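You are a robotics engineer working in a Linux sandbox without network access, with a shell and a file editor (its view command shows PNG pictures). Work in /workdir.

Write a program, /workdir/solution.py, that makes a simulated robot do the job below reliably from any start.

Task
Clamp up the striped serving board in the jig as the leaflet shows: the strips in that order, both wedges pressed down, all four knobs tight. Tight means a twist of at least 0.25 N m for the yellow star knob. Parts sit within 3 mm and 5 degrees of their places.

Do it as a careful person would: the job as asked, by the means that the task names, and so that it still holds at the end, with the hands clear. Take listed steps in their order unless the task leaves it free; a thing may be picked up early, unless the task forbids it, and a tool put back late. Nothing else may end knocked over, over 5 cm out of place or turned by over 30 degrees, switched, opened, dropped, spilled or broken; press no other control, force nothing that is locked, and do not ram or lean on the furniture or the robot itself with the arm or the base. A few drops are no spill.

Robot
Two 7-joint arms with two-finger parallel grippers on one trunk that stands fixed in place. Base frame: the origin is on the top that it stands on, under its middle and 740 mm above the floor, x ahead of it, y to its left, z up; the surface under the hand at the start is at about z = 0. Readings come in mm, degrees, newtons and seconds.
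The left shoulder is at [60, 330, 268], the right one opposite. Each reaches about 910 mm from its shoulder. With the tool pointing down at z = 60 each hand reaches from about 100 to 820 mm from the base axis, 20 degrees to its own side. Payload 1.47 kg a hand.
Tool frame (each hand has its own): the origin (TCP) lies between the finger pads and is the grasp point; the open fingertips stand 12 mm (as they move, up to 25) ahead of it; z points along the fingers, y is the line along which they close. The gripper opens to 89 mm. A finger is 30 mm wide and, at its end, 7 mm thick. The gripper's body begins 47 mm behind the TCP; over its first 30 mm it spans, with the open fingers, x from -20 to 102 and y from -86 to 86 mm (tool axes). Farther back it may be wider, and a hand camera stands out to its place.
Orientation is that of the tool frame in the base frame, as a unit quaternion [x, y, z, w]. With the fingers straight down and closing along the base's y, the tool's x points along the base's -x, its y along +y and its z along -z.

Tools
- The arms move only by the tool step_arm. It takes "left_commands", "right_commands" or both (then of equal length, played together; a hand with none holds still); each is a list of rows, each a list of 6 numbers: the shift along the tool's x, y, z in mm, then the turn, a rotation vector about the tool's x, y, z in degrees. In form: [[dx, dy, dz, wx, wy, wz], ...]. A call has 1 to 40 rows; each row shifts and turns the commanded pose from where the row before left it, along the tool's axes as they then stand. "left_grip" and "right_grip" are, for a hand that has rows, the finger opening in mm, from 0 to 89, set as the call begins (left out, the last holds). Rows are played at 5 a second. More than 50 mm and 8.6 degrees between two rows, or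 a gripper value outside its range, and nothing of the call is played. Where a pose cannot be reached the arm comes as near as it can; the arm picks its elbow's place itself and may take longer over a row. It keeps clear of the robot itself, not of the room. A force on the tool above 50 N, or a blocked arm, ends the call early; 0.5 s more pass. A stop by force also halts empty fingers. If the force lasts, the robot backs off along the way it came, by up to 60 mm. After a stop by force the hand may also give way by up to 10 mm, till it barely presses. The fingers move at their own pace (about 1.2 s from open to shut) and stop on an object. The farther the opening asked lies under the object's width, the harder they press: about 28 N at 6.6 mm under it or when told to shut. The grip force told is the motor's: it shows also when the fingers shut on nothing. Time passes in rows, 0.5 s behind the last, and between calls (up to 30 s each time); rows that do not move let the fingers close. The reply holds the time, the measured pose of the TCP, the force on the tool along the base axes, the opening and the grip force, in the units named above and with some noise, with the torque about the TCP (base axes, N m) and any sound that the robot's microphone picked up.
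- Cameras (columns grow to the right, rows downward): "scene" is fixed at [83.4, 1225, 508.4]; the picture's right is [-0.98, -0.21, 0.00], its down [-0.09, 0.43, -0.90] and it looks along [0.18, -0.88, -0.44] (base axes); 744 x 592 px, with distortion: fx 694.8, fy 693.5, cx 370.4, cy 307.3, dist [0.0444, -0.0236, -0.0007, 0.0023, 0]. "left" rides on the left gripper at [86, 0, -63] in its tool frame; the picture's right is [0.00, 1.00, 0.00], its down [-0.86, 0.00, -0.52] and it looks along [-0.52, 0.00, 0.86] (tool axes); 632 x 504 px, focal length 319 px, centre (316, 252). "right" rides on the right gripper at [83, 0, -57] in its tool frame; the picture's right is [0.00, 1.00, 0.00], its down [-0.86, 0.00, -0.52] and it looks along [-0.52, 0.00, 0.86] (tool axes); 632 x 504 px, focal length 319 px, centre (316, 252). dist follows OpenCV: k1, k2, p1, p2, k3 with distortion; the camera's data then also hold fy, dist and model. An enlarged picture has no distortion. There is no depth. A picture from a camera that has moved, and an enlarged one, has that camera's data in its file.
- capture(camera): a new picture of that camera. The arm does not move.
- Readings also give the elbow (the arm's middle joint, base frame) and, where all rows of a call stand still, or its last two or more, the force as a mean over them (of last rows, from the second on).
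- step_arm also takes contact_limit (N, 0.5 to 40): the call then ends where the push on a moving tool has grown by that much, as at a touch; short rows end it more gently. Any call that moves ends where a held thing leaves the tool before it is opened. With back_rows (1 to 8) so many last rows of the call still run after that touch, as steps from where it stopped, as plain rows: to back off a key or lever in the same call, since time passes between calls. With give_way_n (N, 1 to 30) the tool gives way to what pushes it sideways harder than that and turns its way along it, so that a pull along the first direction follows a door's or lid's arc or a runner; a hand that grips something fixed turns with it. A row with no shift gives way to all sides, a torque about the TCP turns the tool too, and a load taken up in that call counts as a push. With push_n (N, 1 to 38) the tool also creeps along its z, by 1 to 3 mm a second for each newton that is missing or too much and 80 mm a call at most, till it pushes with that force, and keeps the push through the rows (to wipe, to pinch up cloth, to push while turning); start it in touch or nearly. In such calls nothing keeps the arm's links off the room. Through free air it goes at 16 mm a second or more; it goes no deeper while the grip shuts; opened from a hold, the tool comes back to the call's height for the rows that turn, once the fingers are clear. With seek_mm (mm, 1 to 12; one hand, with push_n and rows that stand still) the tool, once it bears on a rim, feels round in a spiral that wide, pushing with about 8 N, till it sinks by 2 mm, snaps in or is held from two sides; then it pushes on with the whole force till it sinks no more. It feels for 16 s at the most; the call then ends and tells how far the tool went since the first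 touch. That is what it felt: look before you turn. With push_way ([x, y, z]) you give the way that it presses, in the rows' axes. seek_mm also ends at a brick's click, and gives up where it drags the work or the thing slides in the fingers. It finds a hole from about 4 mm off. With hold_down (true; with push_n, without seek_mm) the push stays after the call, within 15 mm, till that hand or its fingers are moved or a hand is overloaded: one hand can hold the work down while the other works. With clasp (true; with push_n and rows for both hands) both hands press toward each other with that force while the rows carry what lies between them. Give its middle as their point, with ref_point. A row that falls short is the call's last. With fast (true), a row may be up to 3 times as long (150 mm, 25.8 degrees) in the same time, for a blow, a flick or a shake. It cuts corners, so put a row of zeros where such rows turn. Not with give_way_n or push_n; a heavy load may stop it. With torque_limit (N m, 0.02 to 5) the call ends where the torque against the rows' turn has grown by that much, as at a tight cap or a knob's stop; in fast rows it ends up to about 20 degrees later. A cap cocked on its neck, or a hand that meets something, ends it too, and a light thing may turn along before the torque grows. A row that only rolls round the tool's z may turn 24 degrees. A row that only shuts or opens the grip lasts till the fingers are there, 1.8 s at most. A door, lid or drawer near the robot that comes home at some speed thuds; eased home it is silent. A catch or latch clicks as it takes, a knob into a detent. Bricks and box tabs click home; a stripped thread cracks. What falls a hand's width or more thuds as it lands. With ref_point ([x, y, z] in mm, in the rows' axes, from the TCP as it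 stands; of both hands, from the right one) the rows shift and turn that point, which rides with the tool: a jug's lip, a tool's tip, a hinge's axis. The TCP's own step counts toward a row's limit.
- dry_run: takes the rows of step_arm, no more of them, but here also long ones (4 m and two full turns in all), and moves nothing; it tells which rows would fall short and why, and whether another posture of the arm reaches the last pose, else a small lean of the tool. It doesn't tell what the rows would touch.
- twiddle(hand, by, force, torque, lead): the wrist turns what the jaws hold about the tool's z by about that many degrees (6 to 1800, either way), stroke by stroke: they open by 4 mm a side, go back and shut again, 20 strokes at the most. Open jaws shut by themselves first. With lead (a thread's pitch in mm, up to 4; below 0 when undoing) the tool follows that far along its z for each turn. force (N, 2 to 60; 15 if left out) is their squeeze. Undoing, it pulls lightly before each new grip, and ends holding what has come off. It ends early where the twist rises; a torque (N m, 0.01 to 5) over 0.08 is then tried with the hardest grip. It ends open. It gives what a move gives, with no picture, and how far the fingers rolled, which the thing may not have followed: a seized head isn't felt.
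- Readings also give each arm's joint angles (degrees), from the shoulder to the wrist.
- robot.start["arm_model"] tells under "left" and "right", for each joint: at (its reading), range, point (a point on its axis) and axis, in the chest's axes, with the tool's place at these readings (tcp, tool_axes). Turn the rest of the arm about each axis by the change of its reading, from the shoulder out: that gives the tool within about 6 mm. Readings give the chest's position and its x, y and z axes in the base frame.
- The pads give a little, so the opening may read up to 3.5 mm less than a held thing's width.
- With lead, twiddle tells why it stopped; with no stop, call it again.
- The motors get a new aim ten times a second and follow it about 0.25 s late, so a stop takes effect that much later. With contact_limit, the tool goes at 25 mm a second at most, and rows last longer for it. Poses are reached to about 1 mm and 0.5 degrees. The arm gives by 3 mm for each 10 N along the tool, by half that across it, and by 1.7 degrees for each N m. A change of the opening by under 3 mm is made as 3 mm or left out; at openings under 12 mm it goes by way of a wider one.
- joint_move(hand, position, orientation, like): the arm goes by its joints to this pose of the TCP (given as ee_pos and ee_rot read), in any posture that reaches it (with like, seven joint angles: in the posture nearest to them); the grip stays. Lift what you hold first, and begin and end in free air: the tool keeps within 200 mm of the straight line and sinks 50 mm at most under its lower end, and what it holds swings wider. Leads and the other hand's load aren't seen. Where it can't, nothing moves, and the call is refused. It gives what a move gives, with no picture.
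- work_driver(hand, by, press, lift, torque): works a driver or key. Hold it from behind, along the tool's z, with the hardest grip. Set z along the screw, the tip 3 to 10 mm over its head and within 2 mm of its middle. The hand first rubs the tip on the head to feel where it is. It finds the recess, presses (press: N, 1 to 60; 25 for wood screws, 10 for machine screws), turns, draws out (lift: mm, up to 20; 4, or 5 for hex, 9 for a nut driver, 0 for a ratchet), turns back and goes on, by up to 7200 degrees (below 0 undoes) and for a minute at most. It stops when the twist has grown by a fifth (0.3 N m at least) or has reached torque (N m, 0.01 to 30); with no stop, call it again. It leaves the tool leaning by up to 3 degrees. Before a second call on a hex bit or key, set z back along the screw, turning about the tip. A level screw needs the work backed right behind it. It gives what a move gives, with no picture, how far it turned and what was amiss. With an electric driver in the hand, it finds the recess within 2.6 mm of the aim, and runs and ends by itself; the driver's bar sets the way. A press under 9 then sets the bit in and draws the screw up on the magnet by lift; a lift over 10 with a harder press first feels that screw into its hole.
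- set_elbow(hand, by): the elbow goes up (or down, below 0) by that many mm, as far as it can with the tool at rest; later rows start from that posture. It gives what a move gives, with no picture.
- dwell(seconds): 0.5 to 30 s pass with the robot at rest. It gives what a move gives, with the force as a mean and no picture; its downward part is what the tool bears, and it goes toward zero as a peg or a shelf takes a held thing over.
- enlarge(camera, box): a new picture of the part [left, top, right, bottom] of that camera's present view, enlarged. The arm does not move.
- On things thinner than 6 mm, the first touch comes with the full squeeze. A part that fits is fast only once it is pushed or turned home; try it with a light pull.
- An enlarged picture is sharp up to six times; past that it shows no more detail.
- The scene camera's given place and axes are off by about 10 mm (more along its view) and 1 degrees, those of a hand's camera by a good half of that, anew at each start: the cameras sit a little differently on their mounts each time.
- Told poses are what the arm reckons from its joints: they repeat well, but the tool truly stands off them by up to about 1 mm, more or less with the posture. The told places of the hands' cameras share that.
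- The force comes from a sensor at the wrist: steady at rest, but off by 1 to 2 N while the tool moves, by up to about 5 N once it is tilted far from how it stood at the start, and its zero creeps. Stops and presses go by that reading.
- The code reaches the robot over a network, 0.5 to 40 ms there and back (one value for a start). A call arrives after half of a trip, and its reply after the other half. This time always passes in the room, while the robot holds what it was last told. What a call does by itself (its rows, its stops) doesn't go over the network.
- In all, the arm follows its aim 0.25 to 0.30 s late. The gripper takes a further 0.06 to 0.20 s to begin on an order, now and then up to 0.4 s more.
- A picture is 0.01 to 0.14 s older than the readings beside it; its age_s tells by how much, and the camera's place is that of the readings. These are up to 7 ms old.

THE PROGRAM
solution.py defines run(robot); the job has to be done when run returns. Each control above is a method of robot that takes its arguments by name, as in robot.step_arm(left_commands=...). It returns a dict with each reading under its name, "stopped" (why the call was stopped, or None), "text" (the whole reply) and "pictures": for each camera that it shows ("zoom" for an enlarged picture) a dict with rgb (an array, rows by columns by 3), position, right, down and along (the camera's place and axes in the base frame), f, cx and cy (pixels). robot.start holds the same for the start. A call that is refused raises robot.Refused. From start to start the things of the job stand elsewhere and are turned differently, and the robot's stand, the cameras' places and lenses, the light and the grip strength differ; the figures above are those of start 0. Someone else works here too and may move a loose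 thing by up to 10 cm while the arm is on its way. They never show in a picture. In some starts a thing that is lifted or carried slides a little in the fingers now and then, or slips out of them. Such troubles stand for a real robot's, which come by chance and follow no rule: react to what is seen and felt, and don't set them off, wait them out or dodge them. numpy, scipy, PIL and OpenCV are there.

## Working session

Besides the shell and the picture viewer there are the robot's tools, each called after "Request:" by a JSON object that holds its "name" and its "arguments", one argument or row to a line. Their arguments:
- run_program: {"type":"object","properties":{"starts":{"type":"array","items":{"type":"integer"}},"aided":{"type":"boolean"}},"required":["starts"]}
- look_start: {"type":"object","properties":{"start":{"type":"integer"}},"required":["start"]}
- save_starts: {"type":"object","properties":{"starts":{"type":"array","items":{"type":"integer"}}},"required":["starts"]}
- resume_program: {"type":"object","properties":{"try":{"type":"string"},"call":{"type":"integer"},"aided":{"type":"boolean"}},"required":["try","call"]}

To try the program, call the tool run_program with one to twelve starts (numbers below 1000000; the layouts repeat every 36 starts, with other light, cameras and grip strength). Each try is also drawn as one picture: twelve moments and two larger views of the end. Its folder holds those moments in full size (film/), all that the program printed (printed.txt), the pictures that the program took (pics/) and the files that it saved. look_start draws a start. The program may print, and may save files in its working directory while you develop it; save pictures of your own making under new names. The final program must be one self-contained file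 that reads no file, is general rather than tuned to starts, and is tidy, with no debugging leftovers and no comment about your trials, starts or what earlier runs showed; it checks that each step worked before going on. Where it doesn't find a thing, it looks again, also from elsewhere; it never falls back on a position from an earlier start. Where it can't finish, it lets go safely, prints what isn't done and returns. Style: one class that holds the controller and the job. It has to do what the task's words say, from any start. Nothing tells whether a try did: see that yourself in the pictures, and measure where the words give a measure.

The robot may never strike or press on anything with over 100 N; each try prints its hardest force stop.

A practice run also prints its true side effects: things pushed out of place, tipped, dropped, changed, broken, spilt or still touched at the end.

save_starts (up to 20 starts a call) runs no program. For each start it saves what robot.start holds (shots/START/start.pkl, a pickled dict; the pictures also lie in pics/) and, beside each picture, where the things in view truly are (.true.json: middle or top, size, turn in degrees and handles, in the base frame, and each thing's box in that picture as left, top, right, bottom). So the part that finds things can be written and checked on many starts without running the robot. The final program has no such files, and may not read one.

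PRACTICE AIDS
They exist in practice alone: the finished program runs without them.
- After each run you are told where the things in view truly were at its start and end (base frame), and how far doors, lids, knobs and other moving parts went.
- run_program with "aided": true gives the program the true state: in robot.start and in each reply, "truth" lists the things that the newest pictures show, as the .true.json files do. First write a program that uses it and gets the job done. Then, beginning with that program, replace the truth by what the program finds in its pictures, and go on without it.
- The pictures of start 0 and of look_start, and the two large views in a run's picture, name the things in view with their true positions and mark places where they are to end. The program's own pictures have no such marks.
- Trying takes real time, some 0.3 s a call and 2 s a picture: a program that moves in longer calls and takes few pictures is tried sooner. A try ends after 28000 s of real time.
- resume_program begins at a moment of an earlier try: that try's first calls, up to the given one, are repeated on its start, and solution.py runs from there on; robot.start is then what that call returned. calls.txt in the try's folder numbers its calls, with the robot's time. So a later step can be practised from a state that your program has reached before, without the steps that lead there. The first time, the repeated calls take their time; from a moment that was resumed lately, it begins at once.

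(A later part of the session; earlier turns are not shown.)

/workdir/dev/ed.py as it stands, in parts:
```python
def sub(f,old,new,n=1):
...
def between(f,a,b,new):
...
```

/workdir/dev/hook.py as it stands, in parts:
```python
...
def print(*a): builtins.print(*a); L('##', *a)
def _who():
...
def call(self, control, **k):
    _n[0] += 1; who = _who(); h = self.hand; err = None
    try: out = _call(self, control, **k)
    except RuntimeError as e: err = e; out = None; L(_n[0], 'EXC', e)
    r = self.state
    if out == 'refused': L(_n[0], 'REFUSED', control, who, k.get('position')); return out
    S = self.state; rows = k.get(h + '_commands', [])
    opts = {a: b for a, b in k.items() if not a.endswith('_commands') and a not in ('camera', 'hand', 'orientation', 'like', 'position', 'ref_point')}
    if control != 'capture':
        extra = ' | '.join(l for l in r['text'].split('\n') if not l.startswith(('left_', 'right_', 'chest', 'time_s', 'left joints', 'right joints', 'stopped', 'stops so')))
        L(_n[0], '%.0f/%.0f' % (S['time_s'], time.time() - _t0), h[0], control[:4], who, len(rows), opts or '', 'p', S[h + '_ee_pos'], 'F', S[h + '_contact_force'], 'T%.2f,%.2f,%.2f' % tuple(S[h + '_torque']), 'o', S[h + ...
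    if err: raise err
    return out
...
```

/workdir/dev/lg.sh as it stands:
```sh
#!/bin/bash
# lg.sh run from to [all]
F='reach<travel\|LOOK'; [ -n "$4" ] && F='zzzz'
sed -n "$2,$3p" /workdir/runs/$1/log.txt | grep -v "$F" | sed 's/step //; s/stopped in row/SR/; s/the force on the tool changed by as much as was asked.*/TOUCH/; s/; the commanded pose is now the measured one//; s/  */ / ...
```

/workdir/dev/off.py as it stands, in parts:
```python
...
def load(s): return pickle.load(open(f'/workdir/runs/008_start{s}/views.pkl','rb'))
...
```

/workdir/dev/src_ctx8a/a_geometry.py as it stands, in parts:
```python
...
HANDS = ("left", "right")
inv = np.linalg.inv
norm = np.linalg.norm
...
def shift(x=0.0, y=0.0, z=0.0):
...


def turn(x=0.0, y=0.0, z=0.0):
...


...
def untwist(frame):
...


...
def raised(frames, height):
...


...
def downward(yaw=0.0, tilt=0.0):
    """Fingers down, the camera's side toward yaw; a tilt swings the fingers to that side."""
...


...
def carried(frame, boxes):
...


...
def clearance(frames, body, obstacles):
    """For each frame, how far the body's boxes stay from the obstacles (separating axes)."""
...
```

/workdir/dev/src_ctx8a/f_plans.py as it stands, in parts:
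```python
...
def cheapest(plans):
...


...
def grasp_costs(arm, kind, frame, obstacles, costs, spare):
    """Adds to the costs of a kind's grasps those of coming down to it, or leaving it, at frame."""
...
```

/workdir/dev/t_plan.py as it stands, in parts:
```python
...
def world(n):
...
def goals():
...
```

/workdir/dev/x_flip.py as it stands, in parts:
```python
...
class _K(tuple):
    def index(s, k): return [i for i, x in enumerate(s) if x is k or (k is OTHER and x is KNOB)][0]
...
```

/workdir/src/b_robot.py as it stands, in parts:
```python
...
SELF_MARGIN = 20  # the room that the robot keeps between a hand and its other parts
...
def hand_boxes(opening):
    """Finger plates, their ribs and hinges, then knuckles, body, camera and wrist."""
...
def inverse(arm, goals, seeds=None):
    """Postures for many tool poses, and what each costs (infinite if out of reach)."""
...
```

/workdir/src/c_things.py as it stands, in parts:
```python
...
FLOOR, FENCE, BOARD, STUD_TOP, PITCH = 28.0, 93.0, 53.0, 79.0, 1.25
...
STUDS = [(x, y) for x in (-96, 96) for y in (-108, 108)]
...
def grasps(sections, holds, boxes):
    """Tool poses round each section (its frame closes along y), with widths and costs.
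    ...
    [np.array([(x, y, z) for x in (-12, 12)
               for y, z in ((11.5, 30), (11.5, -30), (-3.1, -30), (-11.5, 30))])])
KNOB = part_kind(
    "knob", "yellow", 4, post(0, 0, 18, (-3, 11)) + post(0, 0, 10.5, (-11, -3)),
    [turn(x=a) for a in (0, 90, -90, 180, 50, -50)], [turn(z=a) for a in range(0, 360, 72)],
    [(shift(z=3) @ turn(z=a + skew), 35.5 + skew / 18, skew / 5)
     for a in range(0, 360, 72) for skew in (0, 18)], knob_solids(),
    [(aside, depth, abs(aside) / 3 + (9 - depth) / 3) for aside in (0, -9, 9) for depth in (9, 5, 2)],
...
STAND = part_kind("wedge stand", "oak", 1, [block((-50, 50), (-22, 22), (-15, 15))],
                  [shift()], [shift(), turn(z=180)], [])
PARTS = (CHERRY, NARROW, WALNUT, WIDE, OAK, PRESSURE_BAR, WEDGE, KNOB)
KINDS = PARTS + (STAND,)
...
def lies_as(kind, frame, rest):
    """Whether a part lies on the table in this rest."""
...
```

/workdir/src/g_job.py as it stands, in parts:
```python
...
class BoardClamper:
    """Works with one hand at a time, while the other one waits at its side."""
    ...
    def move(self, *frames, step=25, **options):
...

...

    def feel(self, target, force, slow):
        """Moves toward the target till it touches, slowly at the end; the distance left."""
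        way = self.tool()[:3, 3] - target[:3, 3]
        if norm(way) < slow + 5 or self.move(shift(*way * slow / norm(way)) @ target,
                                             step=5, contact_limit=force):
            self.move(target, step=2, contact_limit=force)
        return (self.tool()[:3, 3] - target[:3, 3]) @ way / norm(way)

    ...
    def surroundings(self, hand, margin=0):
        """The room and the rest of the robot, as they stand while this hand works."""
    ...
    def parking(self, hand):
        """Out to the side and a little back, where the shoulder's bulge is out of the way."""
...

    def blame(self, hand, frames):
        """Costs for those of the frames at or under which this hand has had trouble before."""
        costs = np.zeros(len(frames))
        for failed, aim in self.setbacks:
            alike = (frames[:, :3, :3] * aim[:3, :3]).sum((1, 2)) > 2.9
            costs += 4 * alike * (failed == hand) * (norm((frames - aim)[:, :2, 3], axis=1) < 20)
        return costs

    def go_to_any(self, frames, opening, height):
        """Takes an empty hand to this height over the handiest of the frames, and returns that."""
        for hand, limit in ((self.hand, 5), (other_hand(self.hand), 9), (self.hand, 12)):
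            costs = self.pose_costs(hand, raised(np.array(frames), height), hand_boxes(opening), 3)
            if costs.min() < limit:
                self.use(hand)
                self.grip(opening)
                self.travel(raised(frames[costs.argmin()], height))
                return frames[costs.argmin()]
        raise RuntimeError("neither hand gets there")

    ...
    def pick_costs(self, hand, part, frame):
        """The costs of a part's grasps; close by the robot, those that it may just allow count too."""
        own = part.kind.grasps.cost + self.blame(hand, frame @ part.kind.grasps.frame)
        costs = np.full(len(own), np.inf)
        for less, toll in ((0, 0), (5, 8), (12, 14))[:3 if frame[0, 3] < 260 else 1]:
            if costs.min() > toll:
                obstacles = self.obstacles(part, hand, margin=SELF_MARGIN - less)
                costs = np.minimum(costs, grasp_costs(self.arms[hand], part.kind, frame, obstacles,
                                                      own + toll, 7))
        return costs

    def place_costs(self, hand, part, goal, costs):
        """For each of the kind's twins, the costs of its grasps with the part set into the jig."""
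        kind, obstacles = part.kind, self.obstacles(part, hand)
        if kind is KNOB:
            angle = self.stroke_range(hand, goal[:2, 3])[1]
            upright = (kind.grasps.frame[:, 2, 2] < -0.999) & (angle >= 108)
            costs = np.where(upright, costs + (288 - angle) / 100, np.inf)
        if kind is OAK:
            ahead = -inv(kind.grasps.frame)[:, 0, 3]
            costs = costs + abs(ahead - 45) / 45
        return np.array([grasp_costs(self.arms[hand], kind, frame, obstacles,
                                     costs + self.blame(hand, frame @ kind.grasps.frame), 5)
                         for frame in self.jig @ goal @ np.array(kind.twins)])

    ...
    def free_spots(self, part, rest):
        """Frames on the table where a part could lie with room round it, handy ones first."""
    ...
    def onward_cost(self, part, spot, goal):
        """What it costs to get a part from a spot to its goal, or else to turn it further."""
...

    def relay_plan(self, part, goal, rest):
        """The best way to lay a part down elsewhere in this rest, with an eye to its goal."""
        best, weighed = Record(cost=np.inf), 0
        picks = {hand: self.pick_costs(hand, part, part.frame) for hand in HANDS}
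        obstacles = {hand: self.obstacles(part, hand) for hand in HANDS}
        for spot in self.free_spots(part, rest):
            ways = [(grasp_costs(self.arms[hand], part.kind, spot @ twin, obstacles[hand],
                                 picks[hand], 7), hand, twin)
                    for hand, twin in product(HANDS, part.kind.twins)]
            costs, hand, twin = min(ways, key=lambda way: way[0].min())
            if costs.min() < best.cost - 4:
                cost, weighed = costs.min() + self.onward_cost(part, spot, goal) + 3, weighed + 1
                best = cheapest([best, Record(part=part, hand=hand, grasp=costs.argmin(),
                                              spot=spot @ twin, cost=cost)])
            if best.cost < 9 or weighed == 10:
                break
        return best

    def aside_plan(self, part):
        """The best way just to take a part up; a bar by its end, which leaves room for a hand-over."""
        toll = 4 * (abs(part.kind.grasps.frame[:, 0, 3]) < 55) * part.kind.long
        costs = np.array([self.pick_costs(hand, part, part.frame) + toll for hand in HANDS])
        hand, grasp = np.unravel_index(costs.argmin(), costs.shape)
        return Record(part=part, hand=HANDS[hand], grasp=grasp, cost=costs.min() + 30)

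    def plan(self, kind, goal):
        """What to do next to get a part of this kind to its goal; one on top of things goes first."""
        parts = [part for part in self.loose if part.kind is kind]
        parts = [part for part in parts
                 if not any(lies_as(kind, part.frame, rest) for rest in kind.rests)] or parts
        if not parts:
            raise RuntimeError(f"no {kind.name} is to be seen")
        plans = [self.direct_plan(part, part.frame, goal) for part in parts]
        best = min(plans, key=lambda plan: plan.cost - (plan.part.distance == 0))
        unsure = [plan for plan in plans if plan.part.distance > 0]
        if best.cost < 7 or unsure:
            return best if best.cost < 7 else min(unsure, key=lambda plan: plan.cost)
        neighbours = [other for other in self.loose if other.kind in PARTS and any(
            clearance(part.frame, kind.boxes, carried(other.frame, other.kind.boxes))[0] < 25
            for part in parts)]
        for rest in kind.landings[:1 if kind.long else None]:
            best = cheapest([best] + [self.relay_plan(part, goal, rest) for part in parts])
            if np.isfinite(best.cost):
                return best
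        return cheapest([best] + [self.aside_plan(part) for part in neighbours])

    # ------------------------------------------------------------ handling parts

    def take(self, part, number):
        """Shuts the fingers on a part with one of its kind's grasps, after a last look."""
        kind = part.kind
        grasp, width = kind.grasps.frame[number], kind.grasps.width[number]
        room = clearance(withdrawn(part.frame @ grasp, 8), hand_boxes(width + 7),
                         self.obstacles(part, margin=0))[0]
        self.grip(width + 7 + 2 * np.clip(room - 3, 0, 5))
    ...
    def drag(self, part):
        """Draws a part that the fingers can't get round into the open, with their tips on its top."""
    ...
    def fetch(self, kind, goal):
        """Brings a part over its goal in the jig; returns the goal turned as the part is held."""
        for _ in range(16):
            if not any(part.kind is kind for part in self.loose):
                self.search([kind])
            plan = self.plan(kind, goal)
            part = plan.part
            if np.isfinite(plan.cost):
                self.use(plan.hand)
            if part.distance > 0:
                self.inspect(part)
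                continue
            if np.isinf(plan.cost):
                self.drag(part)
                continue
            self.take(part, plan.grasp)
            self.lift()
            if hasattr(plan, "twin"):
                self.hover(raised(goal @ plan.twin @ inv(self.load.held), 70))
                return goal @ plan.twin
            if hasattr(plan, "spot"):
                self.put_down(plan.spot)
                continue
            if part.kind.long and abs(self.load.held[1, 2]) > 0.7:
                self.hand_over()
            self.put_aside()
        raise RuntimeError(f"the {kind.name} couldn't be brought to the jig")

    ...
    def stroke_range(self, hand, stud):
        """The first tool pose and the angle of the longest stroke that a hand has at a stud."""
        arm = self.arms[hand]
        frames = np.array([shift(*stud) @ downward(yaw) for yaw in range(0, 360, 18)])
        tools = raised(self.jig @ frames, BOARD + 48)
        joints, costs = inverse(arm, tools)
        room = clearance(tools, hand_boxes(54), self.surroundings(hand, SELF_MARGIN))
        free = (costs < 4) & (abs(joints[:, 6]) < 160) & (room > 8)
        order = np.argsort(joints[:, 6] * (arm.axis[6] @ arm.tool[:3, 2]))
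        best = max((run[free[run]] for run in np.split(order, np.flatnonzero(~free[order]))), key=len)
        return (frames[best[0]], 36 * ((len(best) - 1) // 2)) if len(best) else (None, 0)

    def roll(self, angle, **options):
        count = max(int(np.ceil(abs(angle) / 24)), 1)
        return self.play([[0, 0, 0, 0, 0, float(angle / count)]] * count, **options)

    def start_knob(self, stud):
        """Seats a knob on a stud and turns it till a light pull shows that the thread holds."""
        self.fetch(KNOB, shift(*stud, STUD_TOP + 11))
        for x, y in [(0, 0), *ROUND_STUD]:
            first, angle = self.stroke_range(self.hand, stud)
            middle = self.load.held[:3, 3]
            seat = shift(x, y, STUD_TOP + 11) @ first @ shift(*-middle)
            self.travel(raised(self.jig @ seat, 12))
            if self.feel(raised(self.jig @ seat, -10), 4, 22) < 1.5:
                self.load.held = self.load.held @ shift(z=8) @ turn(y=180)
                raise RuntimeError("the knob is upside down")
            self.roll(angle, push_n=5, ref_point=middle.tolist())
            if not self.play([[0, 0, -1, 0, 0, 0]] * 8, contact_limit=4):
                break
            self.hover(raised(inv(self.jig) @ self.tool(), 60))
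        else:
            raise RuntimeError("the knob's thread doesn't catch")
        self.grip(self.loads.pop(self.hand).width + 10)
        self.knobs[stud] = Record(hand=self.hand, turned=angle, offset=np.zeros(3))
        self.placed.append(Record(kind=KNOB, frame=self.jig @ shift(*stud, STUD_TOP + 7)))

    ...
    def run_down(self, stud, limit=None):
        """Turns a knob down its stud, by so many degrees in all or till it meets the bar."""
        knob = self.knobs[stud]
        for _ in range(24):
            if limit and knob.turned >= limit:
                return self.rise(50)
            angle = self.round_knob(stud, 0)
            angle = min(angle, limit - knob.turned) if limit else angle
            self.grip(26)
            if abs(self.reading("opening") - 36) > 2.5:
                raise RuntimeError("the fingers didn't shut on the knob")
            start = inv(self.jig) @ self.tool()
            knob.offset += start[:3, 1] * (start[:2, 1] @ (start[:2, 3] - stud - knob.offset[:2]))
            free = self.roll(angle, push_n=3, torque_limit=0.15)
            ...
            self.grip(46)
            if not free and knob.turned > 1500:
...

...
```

```bash
cd /workdir && W=200 dev/lg.sh 037_start26 908 930 all; echo ....; W=200 dev/lg.sh 037_start26 960 977 all; echo ...; W=200 dev/lg.sh 037_start26 1150 1168 all; echo ...;  W=200 dev/lg.sh 037_start26 1195 1201 all
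```

```text
 take [ -9.4 -0. 18.6 171.2 -55.6 -0. ]
673 1163/1155 l reach<lift<fetch<start_knob 4 p [251.3,498.5,84.1] F [-0.1,-0.5,0.4] T0.10,-0.02,-0.02 o 35.7 q [-41 -28 0 170 0 38 13] 
674 1165/1157 l join swing<travel<hover<fetch 0 p [361.5,305.6,130.1] F [0.2,-0.3,0.3] T0.07,0.02,-0.01 o 35.7 q [ 5 -24 0 158 0 46 77] 
675 1167/1159 l join swing<travel<hover<fetch 0 p [278.1,63.6,177.7] F [0.2,-0.6,0.4] T0.12,0.03,-0.02 o 35.7 q [ 48 -20 2 146 1 54 139] 
676 LOOK hover fetch
 track_jig (True,array([ 0. ,0.2,-0.1]))
677 1168/1161 l join swing<travel<start_knob 0 p [275.7,64.0,149.1] F [0.0,-0.4,0.6] T0.09,0.01,-0.02 o 35.7 q [ 44 -18 6 149 2 49 157] 
678 1170/1162 l reach<travel<start_knob 3 p [275.2,62.1,120.5] F [0.1,-0.5,0.4] T0.11,0.02,-0.02 o 35.7 q [ 44 -14 6 151 2 43 156] 
679 1172/1166 l feel<start_knob 13 {'contact': 4} p [275.0,62.5,107.4] F [-0.1,-1.1,0.9] T0.11,-0.01,-0.03 o 35.7 q [ 44 -12 7 152 2 40 157] SR 8 (left hand): TOUCH
 feel 9.8
680 REFUSED step_arm roll<start_knob None
681 1173/1169 l start_knob 8 {'contact': 4} p [275.0,62.5,107.4] F [-0.5,-0.7,0.6] T0.10,-0.01,-0.04 o 35.7 q [ 44 -12 7 152 2 40 157] SR 4 (left hand): TOUCH
682 1174/1171 l grip<start_knob 1 {'left_grip': 45.5} p [275.0,62.5,107.4] F [-0.1,-0.6,0.6] T0.13,-0.01,-0.02 o 45.6 q [ 44 -12 7 152 2 40 157] 
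==== Running a knob down ((96,-108),1400) call 682
683 1176/1172 l reach<travel<hover<round_knob 4 p [279.3,54.0,181.4] F [-0.1,-0.2,0.6] T0.06,-0.02,-0.02 o 45.6 q [ 43 -19 7 144 3 55 156] 
684 LOOK hover round_knob
 track_jig (True,array([0.1,0.2,0.1]))
685 1176/1172 l grip<round_knob<run_down 1 {'left_grip': 46.0} p [279.2,53.9,181.4] F [-0.3,-0.3,0.6] T0.06,-0.04,-0.02 o 45.6 q [ 43 -19 7 144 3 55 156] 
686 1178/1173 l reach<round_knob<run_down 3 p [278.7,54.0,138.8] F [0.4,-0.7,0.8] T0.13,0.07,-0.02 o 45.6 q [ 43 -15 8 148 3 46 157] 
687 1181/1175 l feel<round_knob<run_down 15 {'contact': 6} p [278.5,53.7,111.1] F [0.0,-0.7,0.7] T0.13,0.02,-0.02 o 45.6 q [ 42 -11 9 150 2 40 157] 
 feel -0.2
688 1182/1178 l grip<run_down 1 {'left_grip': 26.0} p [278.0,53.6,111.1] F [-2.2,-1.2,0.9] T0.09,0.06,-0.01 o 36.0 q [ 42 -11 9 150 2 41 157] 
689 1186/1191 l roll<run_down 12 {'push_n': 3,'torque': 0.15} p [277.6,53.0,110.2] F [-2.6,-3.6,1.1] T0.10,0.03,0.01 o 36.0 q [ 67 -11 -15 150 -4 41 -125] 
....
 plan ('knob',array([208.7,272.6,11.2]),'right',10.8,array([190. ,149.5,11. ]),array([ -12.8,-9.3,18.8,-147.3,-47.8,-61. ]))
716 1252/1281 l join swing<travel<use<fetch 0 p [322.4,413.5,298.8] F [0.3,-0.2,0.7] T0.06,0.03,-0.01 o 88.4 q [-15 -34 0 135 -3 85 -15] 
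717 1254/1282 l join swing<travel<use<fetch 0 p [193.3,633.8,407.9] F [0.3,-0.4,0.4] T0.11,0.04,-0.02 o 88.4 q [-65 -23 0 109 -1 96 -8] 
718 1255/1283 l join swing<travel<use<fetch 0 p [-97.2,665.4,498.7] F [0.1,-0.5,1.0] T0.11,0.02,-0.02 o 88.4 q [-110 -11 -3 83 0 108 0] 
719 1257/1284 r grip<take<fetch<start_knob 1 {'right_grip': 52.5} p [-96.8,-665.5,499.6] F [-0.3,-1.0,-0.1] T0.15,-0.05,0.02 o 52.0 q [-110 -11 -3 83 0 108 0] 
720 1259/1286 r join swing<travel<take<fetch 0 p [128.1,-780.7,437.0] F [0.6,-0.9,0.5] T0.13,0.05,-0.05 o 52.0 q [-63 -10 -3 99 -26 84 30] 
721 1262/1287 r join swing<travel<take<fetch 0 p [476.1,-647.6,388.3] F [0.7,-1.2,-0.4] T0.07,0.07,-0.06 o 52.0 q [-20 -9 -1 115 -52 61 59] 
722 1263/1287 r join swing<travel<take<fetch 0 p [580.4,-186.9,295.0] F [-0.9,-1.5,-1.3] T0.06,-0.23,0.25 o 52.0 q [ 24 -8 0 131 -78 37 89] 
723 1265/1288 r join swing<travel<take<fetch 0 p [197.1,108.2,150.3] F [-0.9,-1.9,-0.2] T0.22,-0.10,0.08 o 52.0 q [ 67 -6 3 147 -103 14 119] 
724 1268/1290 r reach<travel<take<fetch 8 p [199.5,259.8,85.9] F [-1.5,-1.5,-0.4] T0.19,-0.19,-0.01 o 52.0 q [ 72 25 5 116 -102 20 120] 
725 1269/1290 r reach<travel<take<fetch 2 p [198.2,261.2,84.8] F [-1.6,-1.3,-1.0] T0.21,-0.23,-0.03 o 52.0 q [ 73 25 5 116 -101 20 119] 
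726 LOOK take new
 fit take knob 0.93 0.96 [ 0.1 0.2 0. 0. 0. -0.2]
727 1270/1292 r reach<take<fetch<start_knob 2 p [198.5,260.1,69.0] F [-1.7,-1.5,-0.5] T0.19,-0.21,-0.01 o 52.0 q [ 73 27 5 115 -105 21 124] 
728 1271/1292 r feel<take<fetch<start_knob 4 {'contact': 6} p [198.6,259.7,60.0] F [-1.2,-1.6,-0.2] T0.19,-0.15,0.02 o 52.0 q [ 72 29 5 115 -107 21 126] right hand out of reach,approached as far as th
729 1275/1295 r feel<take<fetch<start_knob 17 {'contact': 6} p [198.6,259.7,60.1] F [-1.3,-1.6,-0.1] T0.17,-0.14,0.02 o 52.0 q [ 72 29 5 115 -107 21 126] 
 feel 30.3
## Starting a knob: the fingers met something.
...
868 1637/1641 r reach<take<fetch<start_knob 2 p [203.1,258.6,70.1] F [-0.9,-1.6,-0.4] T0.21,-0.10,0.00 o 54.1 q [ 86 31 -5 129 14 -26 -2] 
869 1639/1641 r feel<take<fetch<start_knob 5 {'contact': 6} p [202.9,258.4,54.6] F [-0.9,-1.2,0.1] T0.12,-0.08,-0.02 o 54.1 q [ 85 34 -5 129 13 -28 -1] 
870 1642/1643 r feel<take<fetch<start_knob 14 {'contact': 6} p [203.2,257.9,30.2] F [-1.3,-1.8,0.5] T0.14,-0.11,-0.04 o 54.1 q [ 83 38 -3 128 12 -31 0] 
 feel 0.5
871 1644/1644 r grip<take<fetch<start_knob 1 {'right_grip': 28.5} p [203.2,257.9,30.2] F [-1.3,-1.8,0.7] T0.14,-0.10,-0.04 o 37.7 q [ 83 38 -3 128 12 -31 0] 
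 take [ -2.4 0. 24.8 -158.1 25. -65.8]
872 1645/1645 r reach<lift<fetch<start_knob 4 p [202.3,257.8,84.9] F [-1.2,-1.6,-0.1] T0.15,-0.11,-0.03 o 37.7 q [ 86 29 -5 130 14 -24 -3] 
873 1648/1648 r reach<travel<put_down<fetch 8 p [201.8,257.4,235.1] F [-1.4,-1.5,-0.2] T0.15,-0.14,-0.07 o 37.7 q [132 11 -53 129 21 0 -8] 
874 REFUSED joint_move swing<travel<put_down<fetch [122.8,204.3,104.6]
875 dry right hand would fall short: row 4,5,6 (row 4: the arm would meet the other arm; short by 26.0 mm and 7.0 degrees; another posture of the arm reaches the last pose)
## Starting a knob: the robot is in its own way.
876 1649/1649 r recover 3 p [201.4,257.5,264.6] F [-0.9,-0.9,-0.6] T0.13,-0.09,-0.03 o 37.7 q [146 10 -68 128 15 3 -3] 
877 1652/1653 r reach<travel<travel<put_down 3 p [229.0,257.8,277.3] F [-1.2,-1.4,-0.1] T0.13,-0.11,-0.04 o 37.7 q [139 8 -64 125 16 5 -7] 
878 1654/1655 r join swing<travel<travel<put_down 0 p [323.6,122.1,265.3] F [-0.3,-0.9,0.6] T0.09,-0.03,0.02 o 37.7 q [ 87 -4 -29 122 8 43 -73] 
879 1656/1657 r join swing<travel<travel<put_down 0 p [349.9,-80.2,330.1] F [0.2,-0.2,-0.2] T0.06,0.03,0.04 o 37.7 q [ 40 -18 0 118 0 79 -139] 
## Starting a knob: there is no way there.
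880 1658/1659 r recover 3 p [350.6,-79.8,360.3] F [-0.3,-1.1,0.3] T0.16,-0.04,0.02 o 37.7 q [ 40 -18 0 113 0 84 -139] 
881 1660/1662 r join swing<travel<put_down<put_aside 0 p [415.0,-97.3,84.5] F [0.3,-1.1,1.0] T0.07,-0.05,-0.05 o 37.7 q [ 14 28 3 107 27 80 -151] 
882 1662/1663 r feel<put_down<put_aside<recover 8 {'contact': 5} p [414.5,-97.6,50.5] F [0.4,-1.1,1.2] T0.06,-0.08,-0.06 o 37.7 q [ 14 32 3 107 27 77 -152] 
...
902 LOOK hover fetch
 track_jig (True,array([ 0.1,-1. ,0.2]))
903 1706/1703 r join swing<travel<start_knob 0 p [494.7,53.7,150.5] F [0.1,-0.9,0.1] T0.12,0.03,0.03 o 35.7 q [ 34 25 8 96 -4 58 -153] 
904 1707/1704 r reach<travel<start_knob 3 p [495.3,54.1,120.7] F [-0.1,-1.0,0.2] T0.14,0.00,0.04 o 35.7 q [ 34 27 8 98 -4 54 -154] 
905 1709/1707 r feel<start_knob 13 {'contact': 4} p [494.6,52.1,109.7] F [-0.9,-1.2,1.6] T-0.09,-0.13,0.05 o 36.0 q [ 34 28 8 98 -5 54 -153] SR 7 (right hand): the force on the tool passed its limit a
 feel 11.2
906 1712/1718 r roll<start_knob 12 {'push_n': 5} p [495.3,51.6,108.3] F [-1.2,-3.4,4.8] T0.21,-0.14,0.07 o 35.7 q [ 70 33 -35 98 22 56 117] 
```

```bash
cd /workdir && cat > dev/st.py <<'EOF'
"""offline controller from a saved state: from_state(run, call)"""
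exec(open('/workdir/dev/off.py').read())
class Fake:
    Refused=ValueError
def from_state(run,call):
    st=pickle.load(open(f'/workdir/runs/{run}/state_{call}.pkl','rb')); r=Fake(); r.start=st['start']; c=BoardClamper(r)
    for a in ('hand','jig','arms','room','knobs','setbacks'): setattr(c,a,st[a])
    for a in ('loose','placed'): setattr(c,a,[Record(**dict(p,kind=KINDS[p['kind']])) for p in st[a]])
    for h in HANDS:
        T=c.parking(h); c.state[h+'_ee_pos']=T[:3,3]; c.state[h+'_ee_rot']=Rotation.from_matrix(T[:3,:3]).as_quat(); c.state[h+'_joint angles']=inverse(c.arms[h],T)[0][0]
    return c
EOF
cat > /tmp/a.py <<'EOF'
exec(open('/workdir/dev/st.py').read())
c=from_state('037_start27',673)
print(untwist(c.jig), untwist(c.room[0][0]@shift(-100,0,-152.5)))
for stud in STUDS:
  for hand in HANDS:
    arm=c.arms[hand]
    frames = np.array([shift(*stud) @ downward(yaw) for yaw in range(0, 360, 18)])
    tools = raised(c.jig @ frames, BOARD + 48)
    joints, costs = inverse(arm, tools)
    room = clearance(tools, hand_boxes(54), c.surroundings(hand, SELF_MARGIN))
    print(stud,tools[0,:2,3],hand,c.stroke_range(hand,stud)[1])
    if stud==(96,-108): print(np.c_[np.degrees(np.arctan2(tools[:,1,0],tools[:,0,0])),joints[:,6],np.minimum(costs,99),room].round().T)
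EOF
python3 /tmp/a.py
```

```text
[440.21 231.96   0.     0.     0.    89.75] [586.   299.13   0.     0.17  24.    -0.79]
(-96, -108) [547.79 135.49] left 108
(-96, -108) [547.79 135.49] right 144
(-96, 108) [331.79 136.43] left 288
(-96, 108) [331.79 136.43] right 288
(96, -108) [548.63 327.49] left 72
[[  90.  108.  126.  144.  162.  180. -162. -144. -126. -108.  -90.  -72.  -54.  -36.  -18.   -0.   18.   36.   54.   72.]
 [  90.  108.  126.  144.  161. -171. -161. -144. -126. -108.  -90.  -72.  -54.  -36.  -18.    0.   18.   36.   54.   72.]
 [   0.    0.    0.    0.    0.    3.    0.    0.    0.    0.    0.    0.    0.    0.    0.    0.    0.    0.    0.    0.]
 [  23.   22.   28.   37.   44.   50.   44.   37.   27.   22.   23.   22.   22.    5.   -4.   -3.   -3.    6.   24.   22.]]
(96, -108) [548.63 327.49] right 0
[[  90.  108.  126.  144.  162.  180. -162. -144. -126. -108.  -90.  -72.  -54.  -36.  -18.   -0.   18.   36.   54.   72.]
 [ -36.  -54.  -72.  -90. -108. -126. -144. -162.  171.  161.  144.  126.  108.   90.   72.   54.   36.   18.   -0.  -18.]
 [  99.   99.   99.   99.   99.   99.   99.   99.   99.   99.   99.   99.   99.   99.   99.   99.   99.   99.   99.   99.]
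 [  23.   22.   28.   37.   44.   50.   44.   37.   27.   22.   23.   22.   22.    5.   -4.   -3.   -3.    6.   24.   22.]]
(96, 108) [332.63 328.43] left 324
(96, 108) [332.63 328.43] right 288
```

```bash
cd /workdir && grep -n "out of reach" runs/037_start26/log.txt | cut -c1-420 | head -8; echo; grep -c "REFUSED step_arm" runs/0{23,24,29,32,37}_start*/log.txt | grep -v ":0"; echo; for f in runs/0{29,32,37}_start*/log.txt; do grep " step start_knob 8" $f | grep -vc "stopped in row"; done | tr '\n' ' '; python3 -c "
import pickle;s=pickle.load(open('shots/0/start.pkl','rb'));print(s['arm_model']['left']['range'])"
```

```text
974:728 1271/1292 r step feel<take<fetch<start_knob 4 {'contact_limit': 6} p [198.6, 259.7, 60.0] F [-1.2, -1.6, -0.2] T0.19,-0.15,0.02 o 52.0 q [  72   29    5  115 -107   21  126]  right hand out of reach, approached as far as the arm can: row 3 (row 3: the arm would meet the robot's body; short by 5.0 mm and 0.0 degrees)
1006:754 1338/1356 l step feel<take<fetch<start_knob 4 {'contact_limit': 6} p [198.4, 260.4, 59.1] F [-0.2, -1.0, 0.6] T0.08,0.03,0.03 o 52.4 q [ 54 -25  26 178 -28  57 148]  left hand out of reach, approached as far as the arm can: row 3 (row 3: the arm would meet the robot's body; short by 4.0 mm and 0.0 degrees)
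1035:777 1398/1412 r step feel<take<fetch<start_knob 5 {'contact_limit': 6} p [198.3, 260.5, 60.8] F [-1.5, -1.7, -0.1] T0.18,-0.16,0.01 o 52.7 q [  73   29    5  115 -106   21  125]  right hand out of reach, approached as far as the arm can: row 4 (row 4: the arm would meet the robot's body; short by 4.0 mm and 0.0 degrees)
1068:804 1468/1476 l step feel<take<fetch<start_knob 4 {'contact_limit': 6} p [197.7, 261.1, 60.4] F [0.3, -1.0, 0.6] T0.08,0.10,0.09 o 52.7 q [ 53 -26  28 178 -26  57 147]  left hand out of reach, approached as far as the arm can: row 3 (row 3: the arm would meet the robot's body; short by 5.0 mm and 0.0 degrees)
1098:828 1532/1538 r step feel<take<fetch<start_knob 4 {'contact_limit': 6} p [197.9, 260.6, 60.2] F [-1.4, -1.6, -0.4] T0.19,-0.17,0.02 o 52.7 q [  73   29    5  115 -105   21  125]  right hand out of reach, approached as far as the arm can: row 3 (row 3: the arm would meet the robot's body; short by 5.0 mm and 0.0 degrees)

runs/029_start2/log.txt:1
runs/037_start26/log.txt:1

0 0 0 0 0 0 0 0 0 0 0 0 0 0 0 0 0 0 2 0 0 0 0 0 [[-175.0, 175.0], [-116.0, 118.0], [-175.0, 175.0], [-3.0, 181.0], [-175.0, 175.0], [-95.0, 178.0], [-175.0, 175.0]]
```

```bash
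cd /workdir && cat dev/t_flip.py; cat dev/ed.py; python3 dev/sv.py runs/037_start26 /tmp/o.jpg 3 0.6 715 726 750
```

```text
"""offline: relays needed for knobs lying in other rests"""
exec(open('/workdir/dev/t_plan.py').read().split("if __name__")[0])
rng=np.random.default_rng(int(sys.argv[1]))
for n in map(int,sys.argv[2:]):
  for r in (3,1,4):
    c=world(n); G=goals()
    c.loose=[p for p in c.loose if p.kind in (KNOB,STAND)]; c.placed=[Record(kind=k,frame=c.jig@e) for k,g,e in G[:12]]
    part=[p for p in c.loose if p.kind is KNOB][rng.integers(3)]
    for p in c.loose:
        if p is not part and p.kind is KNOB: p.kind=Record(**vars(KNOB))
    onb=rng.random()<.4
    part.frame=(c.jig@shift(*rng.uniform(-55,55,2),53) if onb else shift(*part.frame[:2,3]))@turn(z=rng.uniform(0,360))@KNOB.rests[r]
    out=[]; t0=time.time()
    for i in range(6):
        p=c.plan(KNOB,G[12][1])
        if np.isinf(p.cost): out.append('INF'); break
        g=KNOB.grasps.frame[p.grasp]; t=lambda T:np.degrees(np.arccos(np.clip(-(T@g)[2,2],-1,1)))
        c.hand=p.hand
        if not hasattr(p,'spot'): out.append('%s%.0f/%.0f'%('direct' if hasattr(p,'twin') else 'aside',p.cost,t(part.frame))); break
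        out.append('%s%.0f/%.0f-%.0f(%.0f,%.0f up%.1f)'%(p.hand[0],p.cost,t(part.frame),t(p.spot),*p.spot[:2,3],p.spot[2,2])); part.frame=p.spot
        for a,b in ((15,0),(-15,0),(105,90),(-105,-90)):
            L_=KNOB.landings[(0,15,-15,105,-105).index(a)]
            for tw in KNOB.twins:
                if abs((part.frame@tw-L_)[2]).max()<.01: part.frame=part.frame@tw@inv(L_)@KNOB.rests[(0,90,-90).index(b)]
    print(n,'rest',r,'board' if onb else 'table',' '.join(out),'%.0fs'%(time.time()-t0),flush=True)
def sub(f,old,new,n=1):
    f='/workdir/src/'+f+'.py' if '/' not in f else f
    s=open(f).read(); assert old in s,(f,old[:60]); open(f,'w').write(s.replace(old,new) if n==0 else s.replace(old,new,n))
def between(f,a,b,new):
    f='/workdir/src/'+f+'.py' if '/' not in f else f
    s=open(f).read(); i=s.index(a); j=s.index(b,i); open(f,'w').write(s[:i]+new+s[j:])Traceback (most recent call last):
  File "/workdir/dev/sv.py", line 10, in <module>
    v,d=logged(run,n); P=[(KINDS[k],T) for k,T in d['loose']+d['placed']]
        ~~~~~~^^^^^^^
  File "/workdir/dev/sv.py", line 4, in logged
    d=pickle.load(open(f'{run}/v/{n:04d}.pkl','rb')); rgb=cv2.imread(f'{run}/v/{n:04d}.png')[...,::-1].copy()
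                  ~~~~^^^^^^^^^^^^^^^^^^^^^^^^^^^^^
FileNotFoundError: [Errno 2] No such file or directory: 'runs/037_start26/v/0750.pkl'
```

```bash
cd /workdir && grep -n "start_knob" runs/037_start23/log.txt | grep -v "join\|LOOK" | sed 's/step //; s/stopped in row/SR/; s/the force on the tool changed.*/TOUCH/; s/  */ /g; s/, /,/g' | cut -c1-190 | grep "feel<start\|roll<\|start_knob 8\|reach<travel<start"; grep -B8 -A3 "REFUSED step_arm" runs/029_start2/log.txt | cut -c1-150 | grep "take \|REFUSED\|start_knob 8"; grep -h -A0 "   take " runs/0{29,32,37}_start*/log.txt | awk '{gsub(/[\[\]]/," "); if ($4>17.5 && $4<20) print $2}' | sort -n | tr '\n' ' ' | cut -c1-900
```

```text
820:586 986/827 l reach<travel<start_knob 3 p [352.1,-97.7,120.2] F [-0.2,0.5,0.4] T-0.06,-0.03,0.00 o 35.6 q [ 55 16 0 114 0 48 146] 
821:587 989/832 l feel<start_knob 12 {'contact_limit': 4} p [351.6,-97.2,103.7] F [-0.9,0.1,0.3] T-0.05,-0.04,-0.04 o 35.6 q [ 55 17 0 115 0 46 146] SR 10 (left hand): TOUCH
823:588 992/845 l roll<start_knob 12 {'push_n': 5} p [351.5,-97.1,102.6] F [-1.8,1.5,4.7] T-0.03,0.02,0.03 o 35.6 q [ 13 24 45 114 -23 49 -126] 
824:589 994/851 l start_knob 8 {'contact_limit': 4} p [351.5,-97.1,102.6] F [-0.5,0.0,0.4] T-0.04,-0.04,-0.04 o 35.6 q [ 13 24 45 114 -23 49 -126] SR 5 (left hand): TOUCH
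879:633 1089/1000 l reach<travel<start_knob 3 p [352.0,118.7,120.2] F [-0.2,0.4,0.7] T-0.05,-0.04,-0.01 o 35.6 q [ 33 -11 2 148 0 42 143] 
880:634 1091/1004 l feel<start_knob 12 {'contact_limit': 4} p [351.6,118.9,108.5] F [0.2,0.0,-2.3] T-0.04,-0.05,-0.01 o 35.6 q [ 33 -9 3 149 0 40 143] SR 7 (left hand): TOUCH
882:635 1095/1021 l roll<start_knob 12 {'push_n': 5} p [351.5,119.1,107.5] F [-4.0,2.3,4.4] T-0.04,-0.05,0.03 o 35.6 q [ 54 -9 -18 149 -4 40 -140] 
883:636 1096/1027 l start_knob 8 {'contact_limit': 4} p [351.5,119.2,107.5] F [-1.3,0.9,0.2] T-0.04,-0.05,-0.04 o 35.6 q [ 54 -10 -18 149 -4 40 -140] SR 4 (left hand): TOUCH
975:716 1252/1293 r reach<travel<start_knob 3 p [543.5,-96.7,121.2] F [0.1,-0.3,-0.3] T0.05,-0.02,0.00 o 35.6 q [ 20 19 5 110 -2 50 -153] 
976:717 1255/1296 r feel<start_knob 13 {'contact_limit': 4} p [543.2,-96.6,103.5] F [0.2,-0.2,0.4] T0.10,0.03,0.01 o 35.6 q [ 20 21 5 111 -3 47 -152] SR 11 (right hand): TOUCH
978:718 1259/1308 r roll<start_knob 12 {'push_n': 5} p [544.7,-98.2,102.4] F [-0.9,-2.6,3.8] T0.13,0.21,0.01 o 35.6 q [ 57 25 -35 110 18 50 120] 
979:719 1260/1312 r start_knob 8 {'contact_limit': 4} p [544.7,-98.2,102.4] F [0.6,-0.7,-0.2] T0.03,0.01,-0.05 o 35.6 q [ 57 25 -35 110 18 50 120] SR 6 (right hand): TOUCH
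1036:766 1363/1436 r feel<put_down<fetch<start_knob 8 {'contact_limit': 5} p [218.9,45.5,52.4] F [-0.5,0.0,-0.6] T-0.01,-0.12,0.02 o 35.6 q [ 69 14 0 129 -8 50 -20] 
1067:789 1405/1478 r reach<travel<start_knob 3 p [545.7,118.9,119.3] F [0.4,0.1,-0.5] T0.01,0.01,0.00 o 35.6 q [ 41 44 2 70 -2 64 -154] 
1068:790 1407/1482 r feel<start_knob 13 {'contact_limit': 4} p [544.6,119.2,108.1] F [0.6,-0.5,0.3] T0.05,0.04,0.00 o 35.6 q [ 40 44 2 71 -2 63 -153] SR 9 (right hand): TOUCH
1070:791 1411/1493 r roll<start_knob 12 {'push_n': 5} p [545.5,119.1,108.0] F [-1.0,-2.4,5.4] T-0.08,0.02,0.01 o 35.6 q [ 67 52 -40 70 32 69 117] 
1071:792 1413/1498 r start_knob 8 {'contact_limit': 4} p [544.1,119.7,111.5] F [0.3,-0.1,-0.5] T0.03,0.00,0.00 o 35.6 q [ 67 51 -40 70 32 69 117] 
1076:796 1422/1506 r reach<travel<start_knob 3 p [543.7,122.0,119.5] F [0.5,-0.1,-0.5] T0.03,0.03,0.00 o 35.6 q [ 38 44 6 70 -5 65 -152] 
1077:797 1424/1509 r feel<start_knob 13 {'contact_limit': 4} p [545.2,123.0,108.4] F [0.1,-0.1,-0.2] T-0.01,0.00,0.00 o 35.6 q [ 38 45 7 70 -5 64 -152] SR 10 (right hand): TOUCH
1079:798 1428/1520 r roll<start_knob 12 {'push_n': 5} p [546.2,122.2,107.9] F [1.5,-0.8,5.4] T-0.02,-0.03,0.00 o 35.6 q [ 65 51 -37 69 30 68 118] 
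1080:799 1430/1524 r start_knob 8 {'contact_limit': 4} p [543.8,122.6,112.2] F [0.3,0.0,-0.5] T0.01,0.01,0.00 o 35.6 q [ 65 50 -37 70 30 68 118] 
1085:803 1438/1532 r reach<travel<start_knob 3 p [544.8,117.3,119.4] F [0.4,0.1,-0.4] T0.01,0.02,-0.01 o 35.6 q [ 37 44 7 71 -5 64 -152] 
1086:804 1441/1536 r feel<start_knob 13 {'contact_limit': 4} p [545.4,118.2,108.6] F [0.2,0.2,0.6] T0.09,-0.04,0.01 o 35.6 q [ 37 44 7 72 -6 63 -152] SR 8 (right hand): TOUCH
1088:805 1444/1547 r roll<start_knob 12 {'push_n': 5} p [545.2,118.3,107.5] F [3.1,2.3,3.8] T-0.08,0.13,0.04 o 35.6 q [ 65 50 -36 70 30 67 118] 
1089:806 1445/1551 r start_knob 8 {'contact_limit': 4} p [545.3,118.3,107.5] F [0.7,0.8,0.4] T0.04,-0.02,-0.04 o 35.6 q [ 65 50 -36 70 30 67 118] SR 3 (right hand): TOUCH
709 REFUSED step_arm roll<start_knob None
710 1239/1361 r step start_knob 8 {'contact_limit': 4} p [272.9, 48.8, 106.8] F [0.8, 1.0, 0.3] T-0.18,0.13,-0.01 o 35.7 q [  59    3    0  134    0  
-80.5 -80.3 -80.3 -79.9 -45.8 -45.7 -45.6 -45.6 -45.6 -45.6 -45.4 -45.4 -45.4 -45.3 -45.3 -45.3 -45.3 -45.3 -45.3 -45.2 -45.2 -45.2 -45.2 -45.2 -45.1 -45.1 -45.1 -45.1 -45.1 -45.1 -45.1 -45.1 -45. -45. -45. -44.9 -44.9 -44.9 -44.9 -44.9 -44.9 -44.9 -44.9 -44.9 -44.8 -44.8 -44.8 -44.7 -44.7 -44.7 -44.6 -44.5 -44.4 -9.4 -1.5 -1.5 -1.4 -1.2 -1.1 -1. -0.9 -0.9 -0.7 -0.7 -0.7 -0.7 -0.7 -0.6 -0.6 -0.6 -0.6 -0.6 -0.6 -0.6 -0.6 -0.6 -0.6 -0.6 -0.6 -0.5 -0.5 -0.5 -0.5 -0.5 -0.5 -0.5 -0.5 -0.5 -0.5 -0.5 -0.5 -0.5 -0.5 -0.5 -0.5 -0.5 -0.5 -0.5 -0.5 -0.4 -0.4 -0.4 -0.4 -0.4 -0.4 -0.4 -0.4 -0.4 -0.4 -0.4 -0.4 -0.4 -0.4 -0.4 -0.4 -0.4 -0.4 -0.4 -0.4 -0.4 -0.4 -0.3 -0.3 -0.3 -0.3 -0.3 -0.3 -0.3 -0.3 -0.3 -0.3 -0.3 -0.3 -0.3 -0.3 -0.3 -0.3 -0.3 -0.3 -0.3 -0.3 -0.3 -0.3 -0.3 -0.3 -0.3 -0.3 -0.3 -0.3 -0.3 -0.3 -0.2 -0.2 -0.2 -0.2 -0.2 -0.2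 -0.2 -0.2 -0.2 -0.2 -0.2 -0.2 -0.2 -0.2 -0.2 -0.2 -0.2 -0.2 -0.2 -
```

```bash
cd /workdir && cp -r src dev/src_ctx10a && cat > /tmp/e.py <<'EOF'
exec(open('/workdir/dev/ed.py').read())
sub('c_things','''               for y, z in ((11.5, 30), (11.5, -30), (-3.1, -30), (-11.5, 30))])])''',
'''               for y, z in ((11.5, 30), (11.5, -30), (-3.1, -30), (-11.5, 30))])],
    landings=[turn(x=82)] + [turn(x=-90) @ turn(z=roll) for roll in (0, 25, -25)]
    + [turn(x=180), turn(y=90), turn(y=-90)])''')
# blame
between('g_job','    def blame(self','    def go_to_any','''    def blame(self, hand, frames):
        """Costs for those of the frames at or under which there has been trouble before."""
        counts = np.zeros(len(frames))
        for failed, aim in self.setbacks:
            alike = (frames[:, :3, :3] * aim[:3, :3]).sum((1, 2)) > 2.9
            near = norm((frames - aim)[:, :2, 3], axis=1) < 20
            counts += alike * near * (1 if failed == hand else 0.5)
        return 4 * counts ** 2

''')
sub('g_job','''        for less, toll in ((0, 0), (5, 8), (12, 14))[:3 if frame[0, 3] < 260 else 1]:
''','''        troubles = sum(norm((aim - frame)[:2, 3]) < 40 for _, aim in self.setbacks)
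        daring = frame[0, 3] < 260 and troubles < 2
        for less, toll in ((0, 0), (5, 8), (12, 14))[:3 if daring else 1]:
''')
sub('g_job','(angle >= 108)','(angle > 0)')
sub('g_job','costs + (288 - angle) / 100, np.inf)','costs + 288 / max(angle, 1) - 1, np.inf)')
sub('g_job','(abs(joints[:, 6]) < 160)','(abs(joints[:, 6]) < 164)')
between('g_job','    def relay_plan(self','    def aside_plan','''    def landing_plan(self, part, goal, landing, limit):
        """The best way to lay a part down elsewhere so that its onward cost is under a limit."""
        best, weighed = Record(cost=np.inf), 0
        picks = {hand: self.pick_costs(hand, part, part.frame) for hand in HANDS}
        obstacles = {hand: self.obstacles(part, hand) for hand in HANDS}
        for spot in self.free_spots(part, landing):
            ways = [(grasp_costs(self.arms[hand], part.kind, spot @ twin, obstacles[hand],
                                 picks[hand], 7), hand, twin)
                    for hand, twin in product(HANDS, part.kind.twins)]
            costs, hand, twin = min(ways, key=lambda way: way[0].min())
            if costs.min() < best.cost - 4:
                onward, weighed = self.onward_cost(part, spot, goal), weighed + 1
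                if onward < limit:
                    best = cheapest([best, Record(part=part, hand=hand, grasp=costs.argmin(),
                                                  spot=spot @ twin, cost=costs.min() + onward + 3)])
            if best.cost < 9 or weighed == 10:
                break
        return best

    def relay_plan(self, part, goal):
        """The way to the best landing that a part can be given, if that brings it any further."""
        for landing in part.kind.landings[:1 if part.kind.long else None]:
            if lies_as(part.kind, part.frame, landing):
                limit = self.onward_cost(part, part.frame, goal) - 0.5
                return self.landing_plan(part, goal, landing, limit)
            best = self.landing_plan(part, goal, landing, np.inf)
            if np.isfinite(best.cost):
                break
        return best

''')
between('g_job','''        neighbours = [other for other in self.loose if other.kind in PARTS and any(''','''    # ------------------------------------------------------------ handling parts''',
'''        if all(np.isinf(self.place_costs(hand, best.part, goal, kind.grasps.cost).min())
               for hand in HANDS):
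            raise RuntimeError(f"neither hand gets to the {kind.name}'s place")
        best = cheapest([best] + [self.relay_plan(part, goal) for part in parts])
        if np.isfinite(best.cost):
            return best
        neighbours = [other for other in self.loose if other.kind in PARTS and any(
            clearance(part.frame, kind.boxes, carried(other.frame, other.kind.boxes))[0] < 25
            for part in parts)]
        return cheapest([best] + [self.aside_plan(part) for part in neighbours])

''')
sub('g_job','''    def roll(self, angle, **options):
        count = max(int(np.ceil(abs(angle) / 24)), 1)''','''    def roll(self, angle, step=24, **options):
        count = max(int(np.ceil(abs(angle) / step)), 1)''')
sub('g_job','''self.roll(angle, push_n=5, ref_point=middle.tolist())''','''self.roll(angle, 24 if norm(middle[:2]) < 1.5 else 8.2, push_n=5, ref_point=middle.tolist())''')
sub('g_job','''    def feel(self, target, force, slow):''','''    def feel(self, target, force, slow, step=2):''')
sub('g_job','''self.move(target, step=2, contact_limit=force)''','''self.move(target, step=step, contact_limit=force)''')
sub('g_job','''self.feel(raised(self.jig @ seat, -10), 4, 22) < 1.5''','''self.feel(raised(self.jig @ seat, -10), 4, 16, step=1) < 1.5''')
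sub('g_job','''        for _ in range(24):
            if limit''','''        for _ in range(40):
            if limit''')
sub('g_job','for _ in range(16):','for _ in range(14):')
sub('/workdir/dev/hook.py','''    _n[0] += 1; who = _who()''','''    if time.time() - _t0 > 4800: print('DEV TIMEOUT'); raise SystemExit
    _n[0] += 1; who = _who()''')
EOF
python3 /tmp/e.py && cat > dev/t_rests.py <<'EOF'
"""offline: chains of relays for a kind in each of its rests: t_rests.py KIND seed n..."""
exec(open('/workdir/dev/t_plan.py').read().split("if __name__")[0])
K=globals()[sys.argv[1]]; rng=np.random.default_rng(int(sys.argv[2]))
def settle(T):
    if any(lies_as(K,T,r) and max(abs((T@tw-r)[2]).max()<.02 for tw in K.twins) for r in K.rests): return T
    up=T[2,:3]; r,tw=max(((r,tw) for r in K.rests for tw in K.twins),key=lambda p:(p[0]@inv(p[1]))[2,:3]@up)
    R=(r@inv(tw)); R=max((turn(z=a)@R for a in range(0,360,3)),key=lambda R:(R[:3,:3]*T[:3,:3]).sum())
    return shift(*T[:2,3])@R
for n in map(int,sys.argv[3:]):
  for r in range(1,len(K.rests)):
    c=world(n); G=goals(); k=[g[0] for g in G].index(K)
    c.loose=[p for p in c.loose if p.kind is STAND or p.kind in [g[0] for g in G[k:]]]; c.placed=[Record(kind=a,frame=c.jig@e) for a,g,e in G[:k]]
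    parts=[p for p in c.loose if p.kind is K]; part=parts[rng.integers(len(parts))]
    for p in parts:
        if p is not part: p.kind=Record(**vars(K))
    onb=rng.random()<.3 and not K.long
    part.frame=(c.jig@shift(*rng.uniform(-30,55,2),53) if onb else shift(*part.frame[:2,3]))@turn(z=rng.uniform(0,360))@K.rests[r]
    out=[]; t0=time.time()
    for i in range(6):
        p=c.plan(K,G[k][1])
        if np.isinf(p.cost): out.append('INF'); break
        g=p.part.kind.grasps.frame[p.grasp]; t=lambda T:np.degrees(np.arccos(np.clip(-(T@g)[2,2],-1,1)))
        c.hand=p.hand
        if not hasattr(p,'spot'): out.append('%s%.0f/%.0f'%('direct' if hasattr(p,'twin') else 'aside',p.cost,t(part.frame))); break
        out.append('%s%.0f/%.0f-%.0f w%.0f(%.0f,%.0f up%s)'%(p.hand[0],p.cost,t(part.frame),t(p.spot),K.grasps.width[p.grasp],*p.spot[:2,3],p.spot[2,:3].round(1))); part.frame=settle(p.spot)
    print(n,'rest',r,'board' if onb else 'table',' '.join(out),'%.0fs'%(time.time()-t0),flush=True)
EOF
(timeout 500 python3 dev/t_rests.py WEDGE 1 15 0 4 > /tmp/w1.txt 2>&1 &) ; cat > /tmp/a.py <<'EOF'
exec(open('/workdir/dev/st.py').read())
c=from_state('037_start27',673)
print([[c.stroke_range(h,s)[1] for h in HANDS] for s in STUDS])
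for p in c.loose: p.distance=0
p=c.plan(KNOB,shift(96,-108,90)); print(p.cost,p.hand,hasattr(p,'twin'),p.part.frame[:3,3])
c=from_state('037_start26',706)
for p in c.loose: p.distance=0
part=[p for p in c.loose if p.kind is KNOB][0]
c.setbacks=[('left',part.frame)]*2
p=c.plan(KNOB,shift(96,108,90)); print(p.cost,p.hand,hasattr(p,'twin'),p.part.frame[:3,3])
c.use=c.grip=c.travel=lambda *a:print('act',a if not hasattr(a[0],'shape') else untwist(a[0]))
c.feel=lambda *a:6; c.play=lambda *a,**k:0; c.move=lambda *a,**k:0; c.rise=lambda *a:0
c.drag(part); print(part.frame[:3,3]); part.distance=0
p=c.plan(KNOB,shift(96,108,90)); print(p.cost,p.hand,hasattr(p,'twin'),p.part.frame[:3,3])
EOF
timeout 500 python3 /tmp/a.py; sleep 60; cat /tmp/w1.txt
```

```text
[[108, 144], [324, 288], [108, 0], [324, 288]]
8.530554904830248 left False [213.38 368.29  11.08]
13.022050841072486 right False [208.36 273.75  11.05]
15 rest 1 table aside30/0 8s
15 rest 2 table r14/45-53 w24(340,-10 up[0.  1.  0.1]) direct4/37 5s
15 rest 3 table r36/30-35 w60(280,-10 up[-0.4 -0.9  0. ]) aside30/0 15s
15 rest 4 table l37/15-50 w60(310,-10 up[ 0.4 -0.9  0. ]) aside30/0 14s
15 rest 5 table direct1/0 0s
0 rest 1 table aside31/165 8s
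0 rest 2 board l13/45-53 w24(400,-40 up[0.  1.  0.1]) direct4/37 6s
0 rest 3 table r36/30-35 w60(430,-40 up[-0.4 -0.9  0. ]) aside30/0 17s
0 rest 4 table aside30/90 7s
0 rest 5 table direct1/0 0s
4 rest 1 board direct5/45 0s
4 rest 2 table l14/45-45 w24(280,-23 up[ 0. -1.  0.]) direct5/45 6s
4 rest 3 table l36/30-35 w60(250,37 up[-0.4 -0.9  0. ]) direct6/45 7s
4 rest 4 table aside32/15 6s
4 rest 5 table direct0/0 0sTraceback (most recent call last):
  File "/tmp/a.py", line 13, in <module>
    c.drag(part); print(part.frame[:3,3]); part.distance=0
    ~~~~~~^^^^^^
  File "solution_src", line 1549, in drag
  File "solution_src", line 1095, in go_to_any
RuntimeError: neither hand gets there
```

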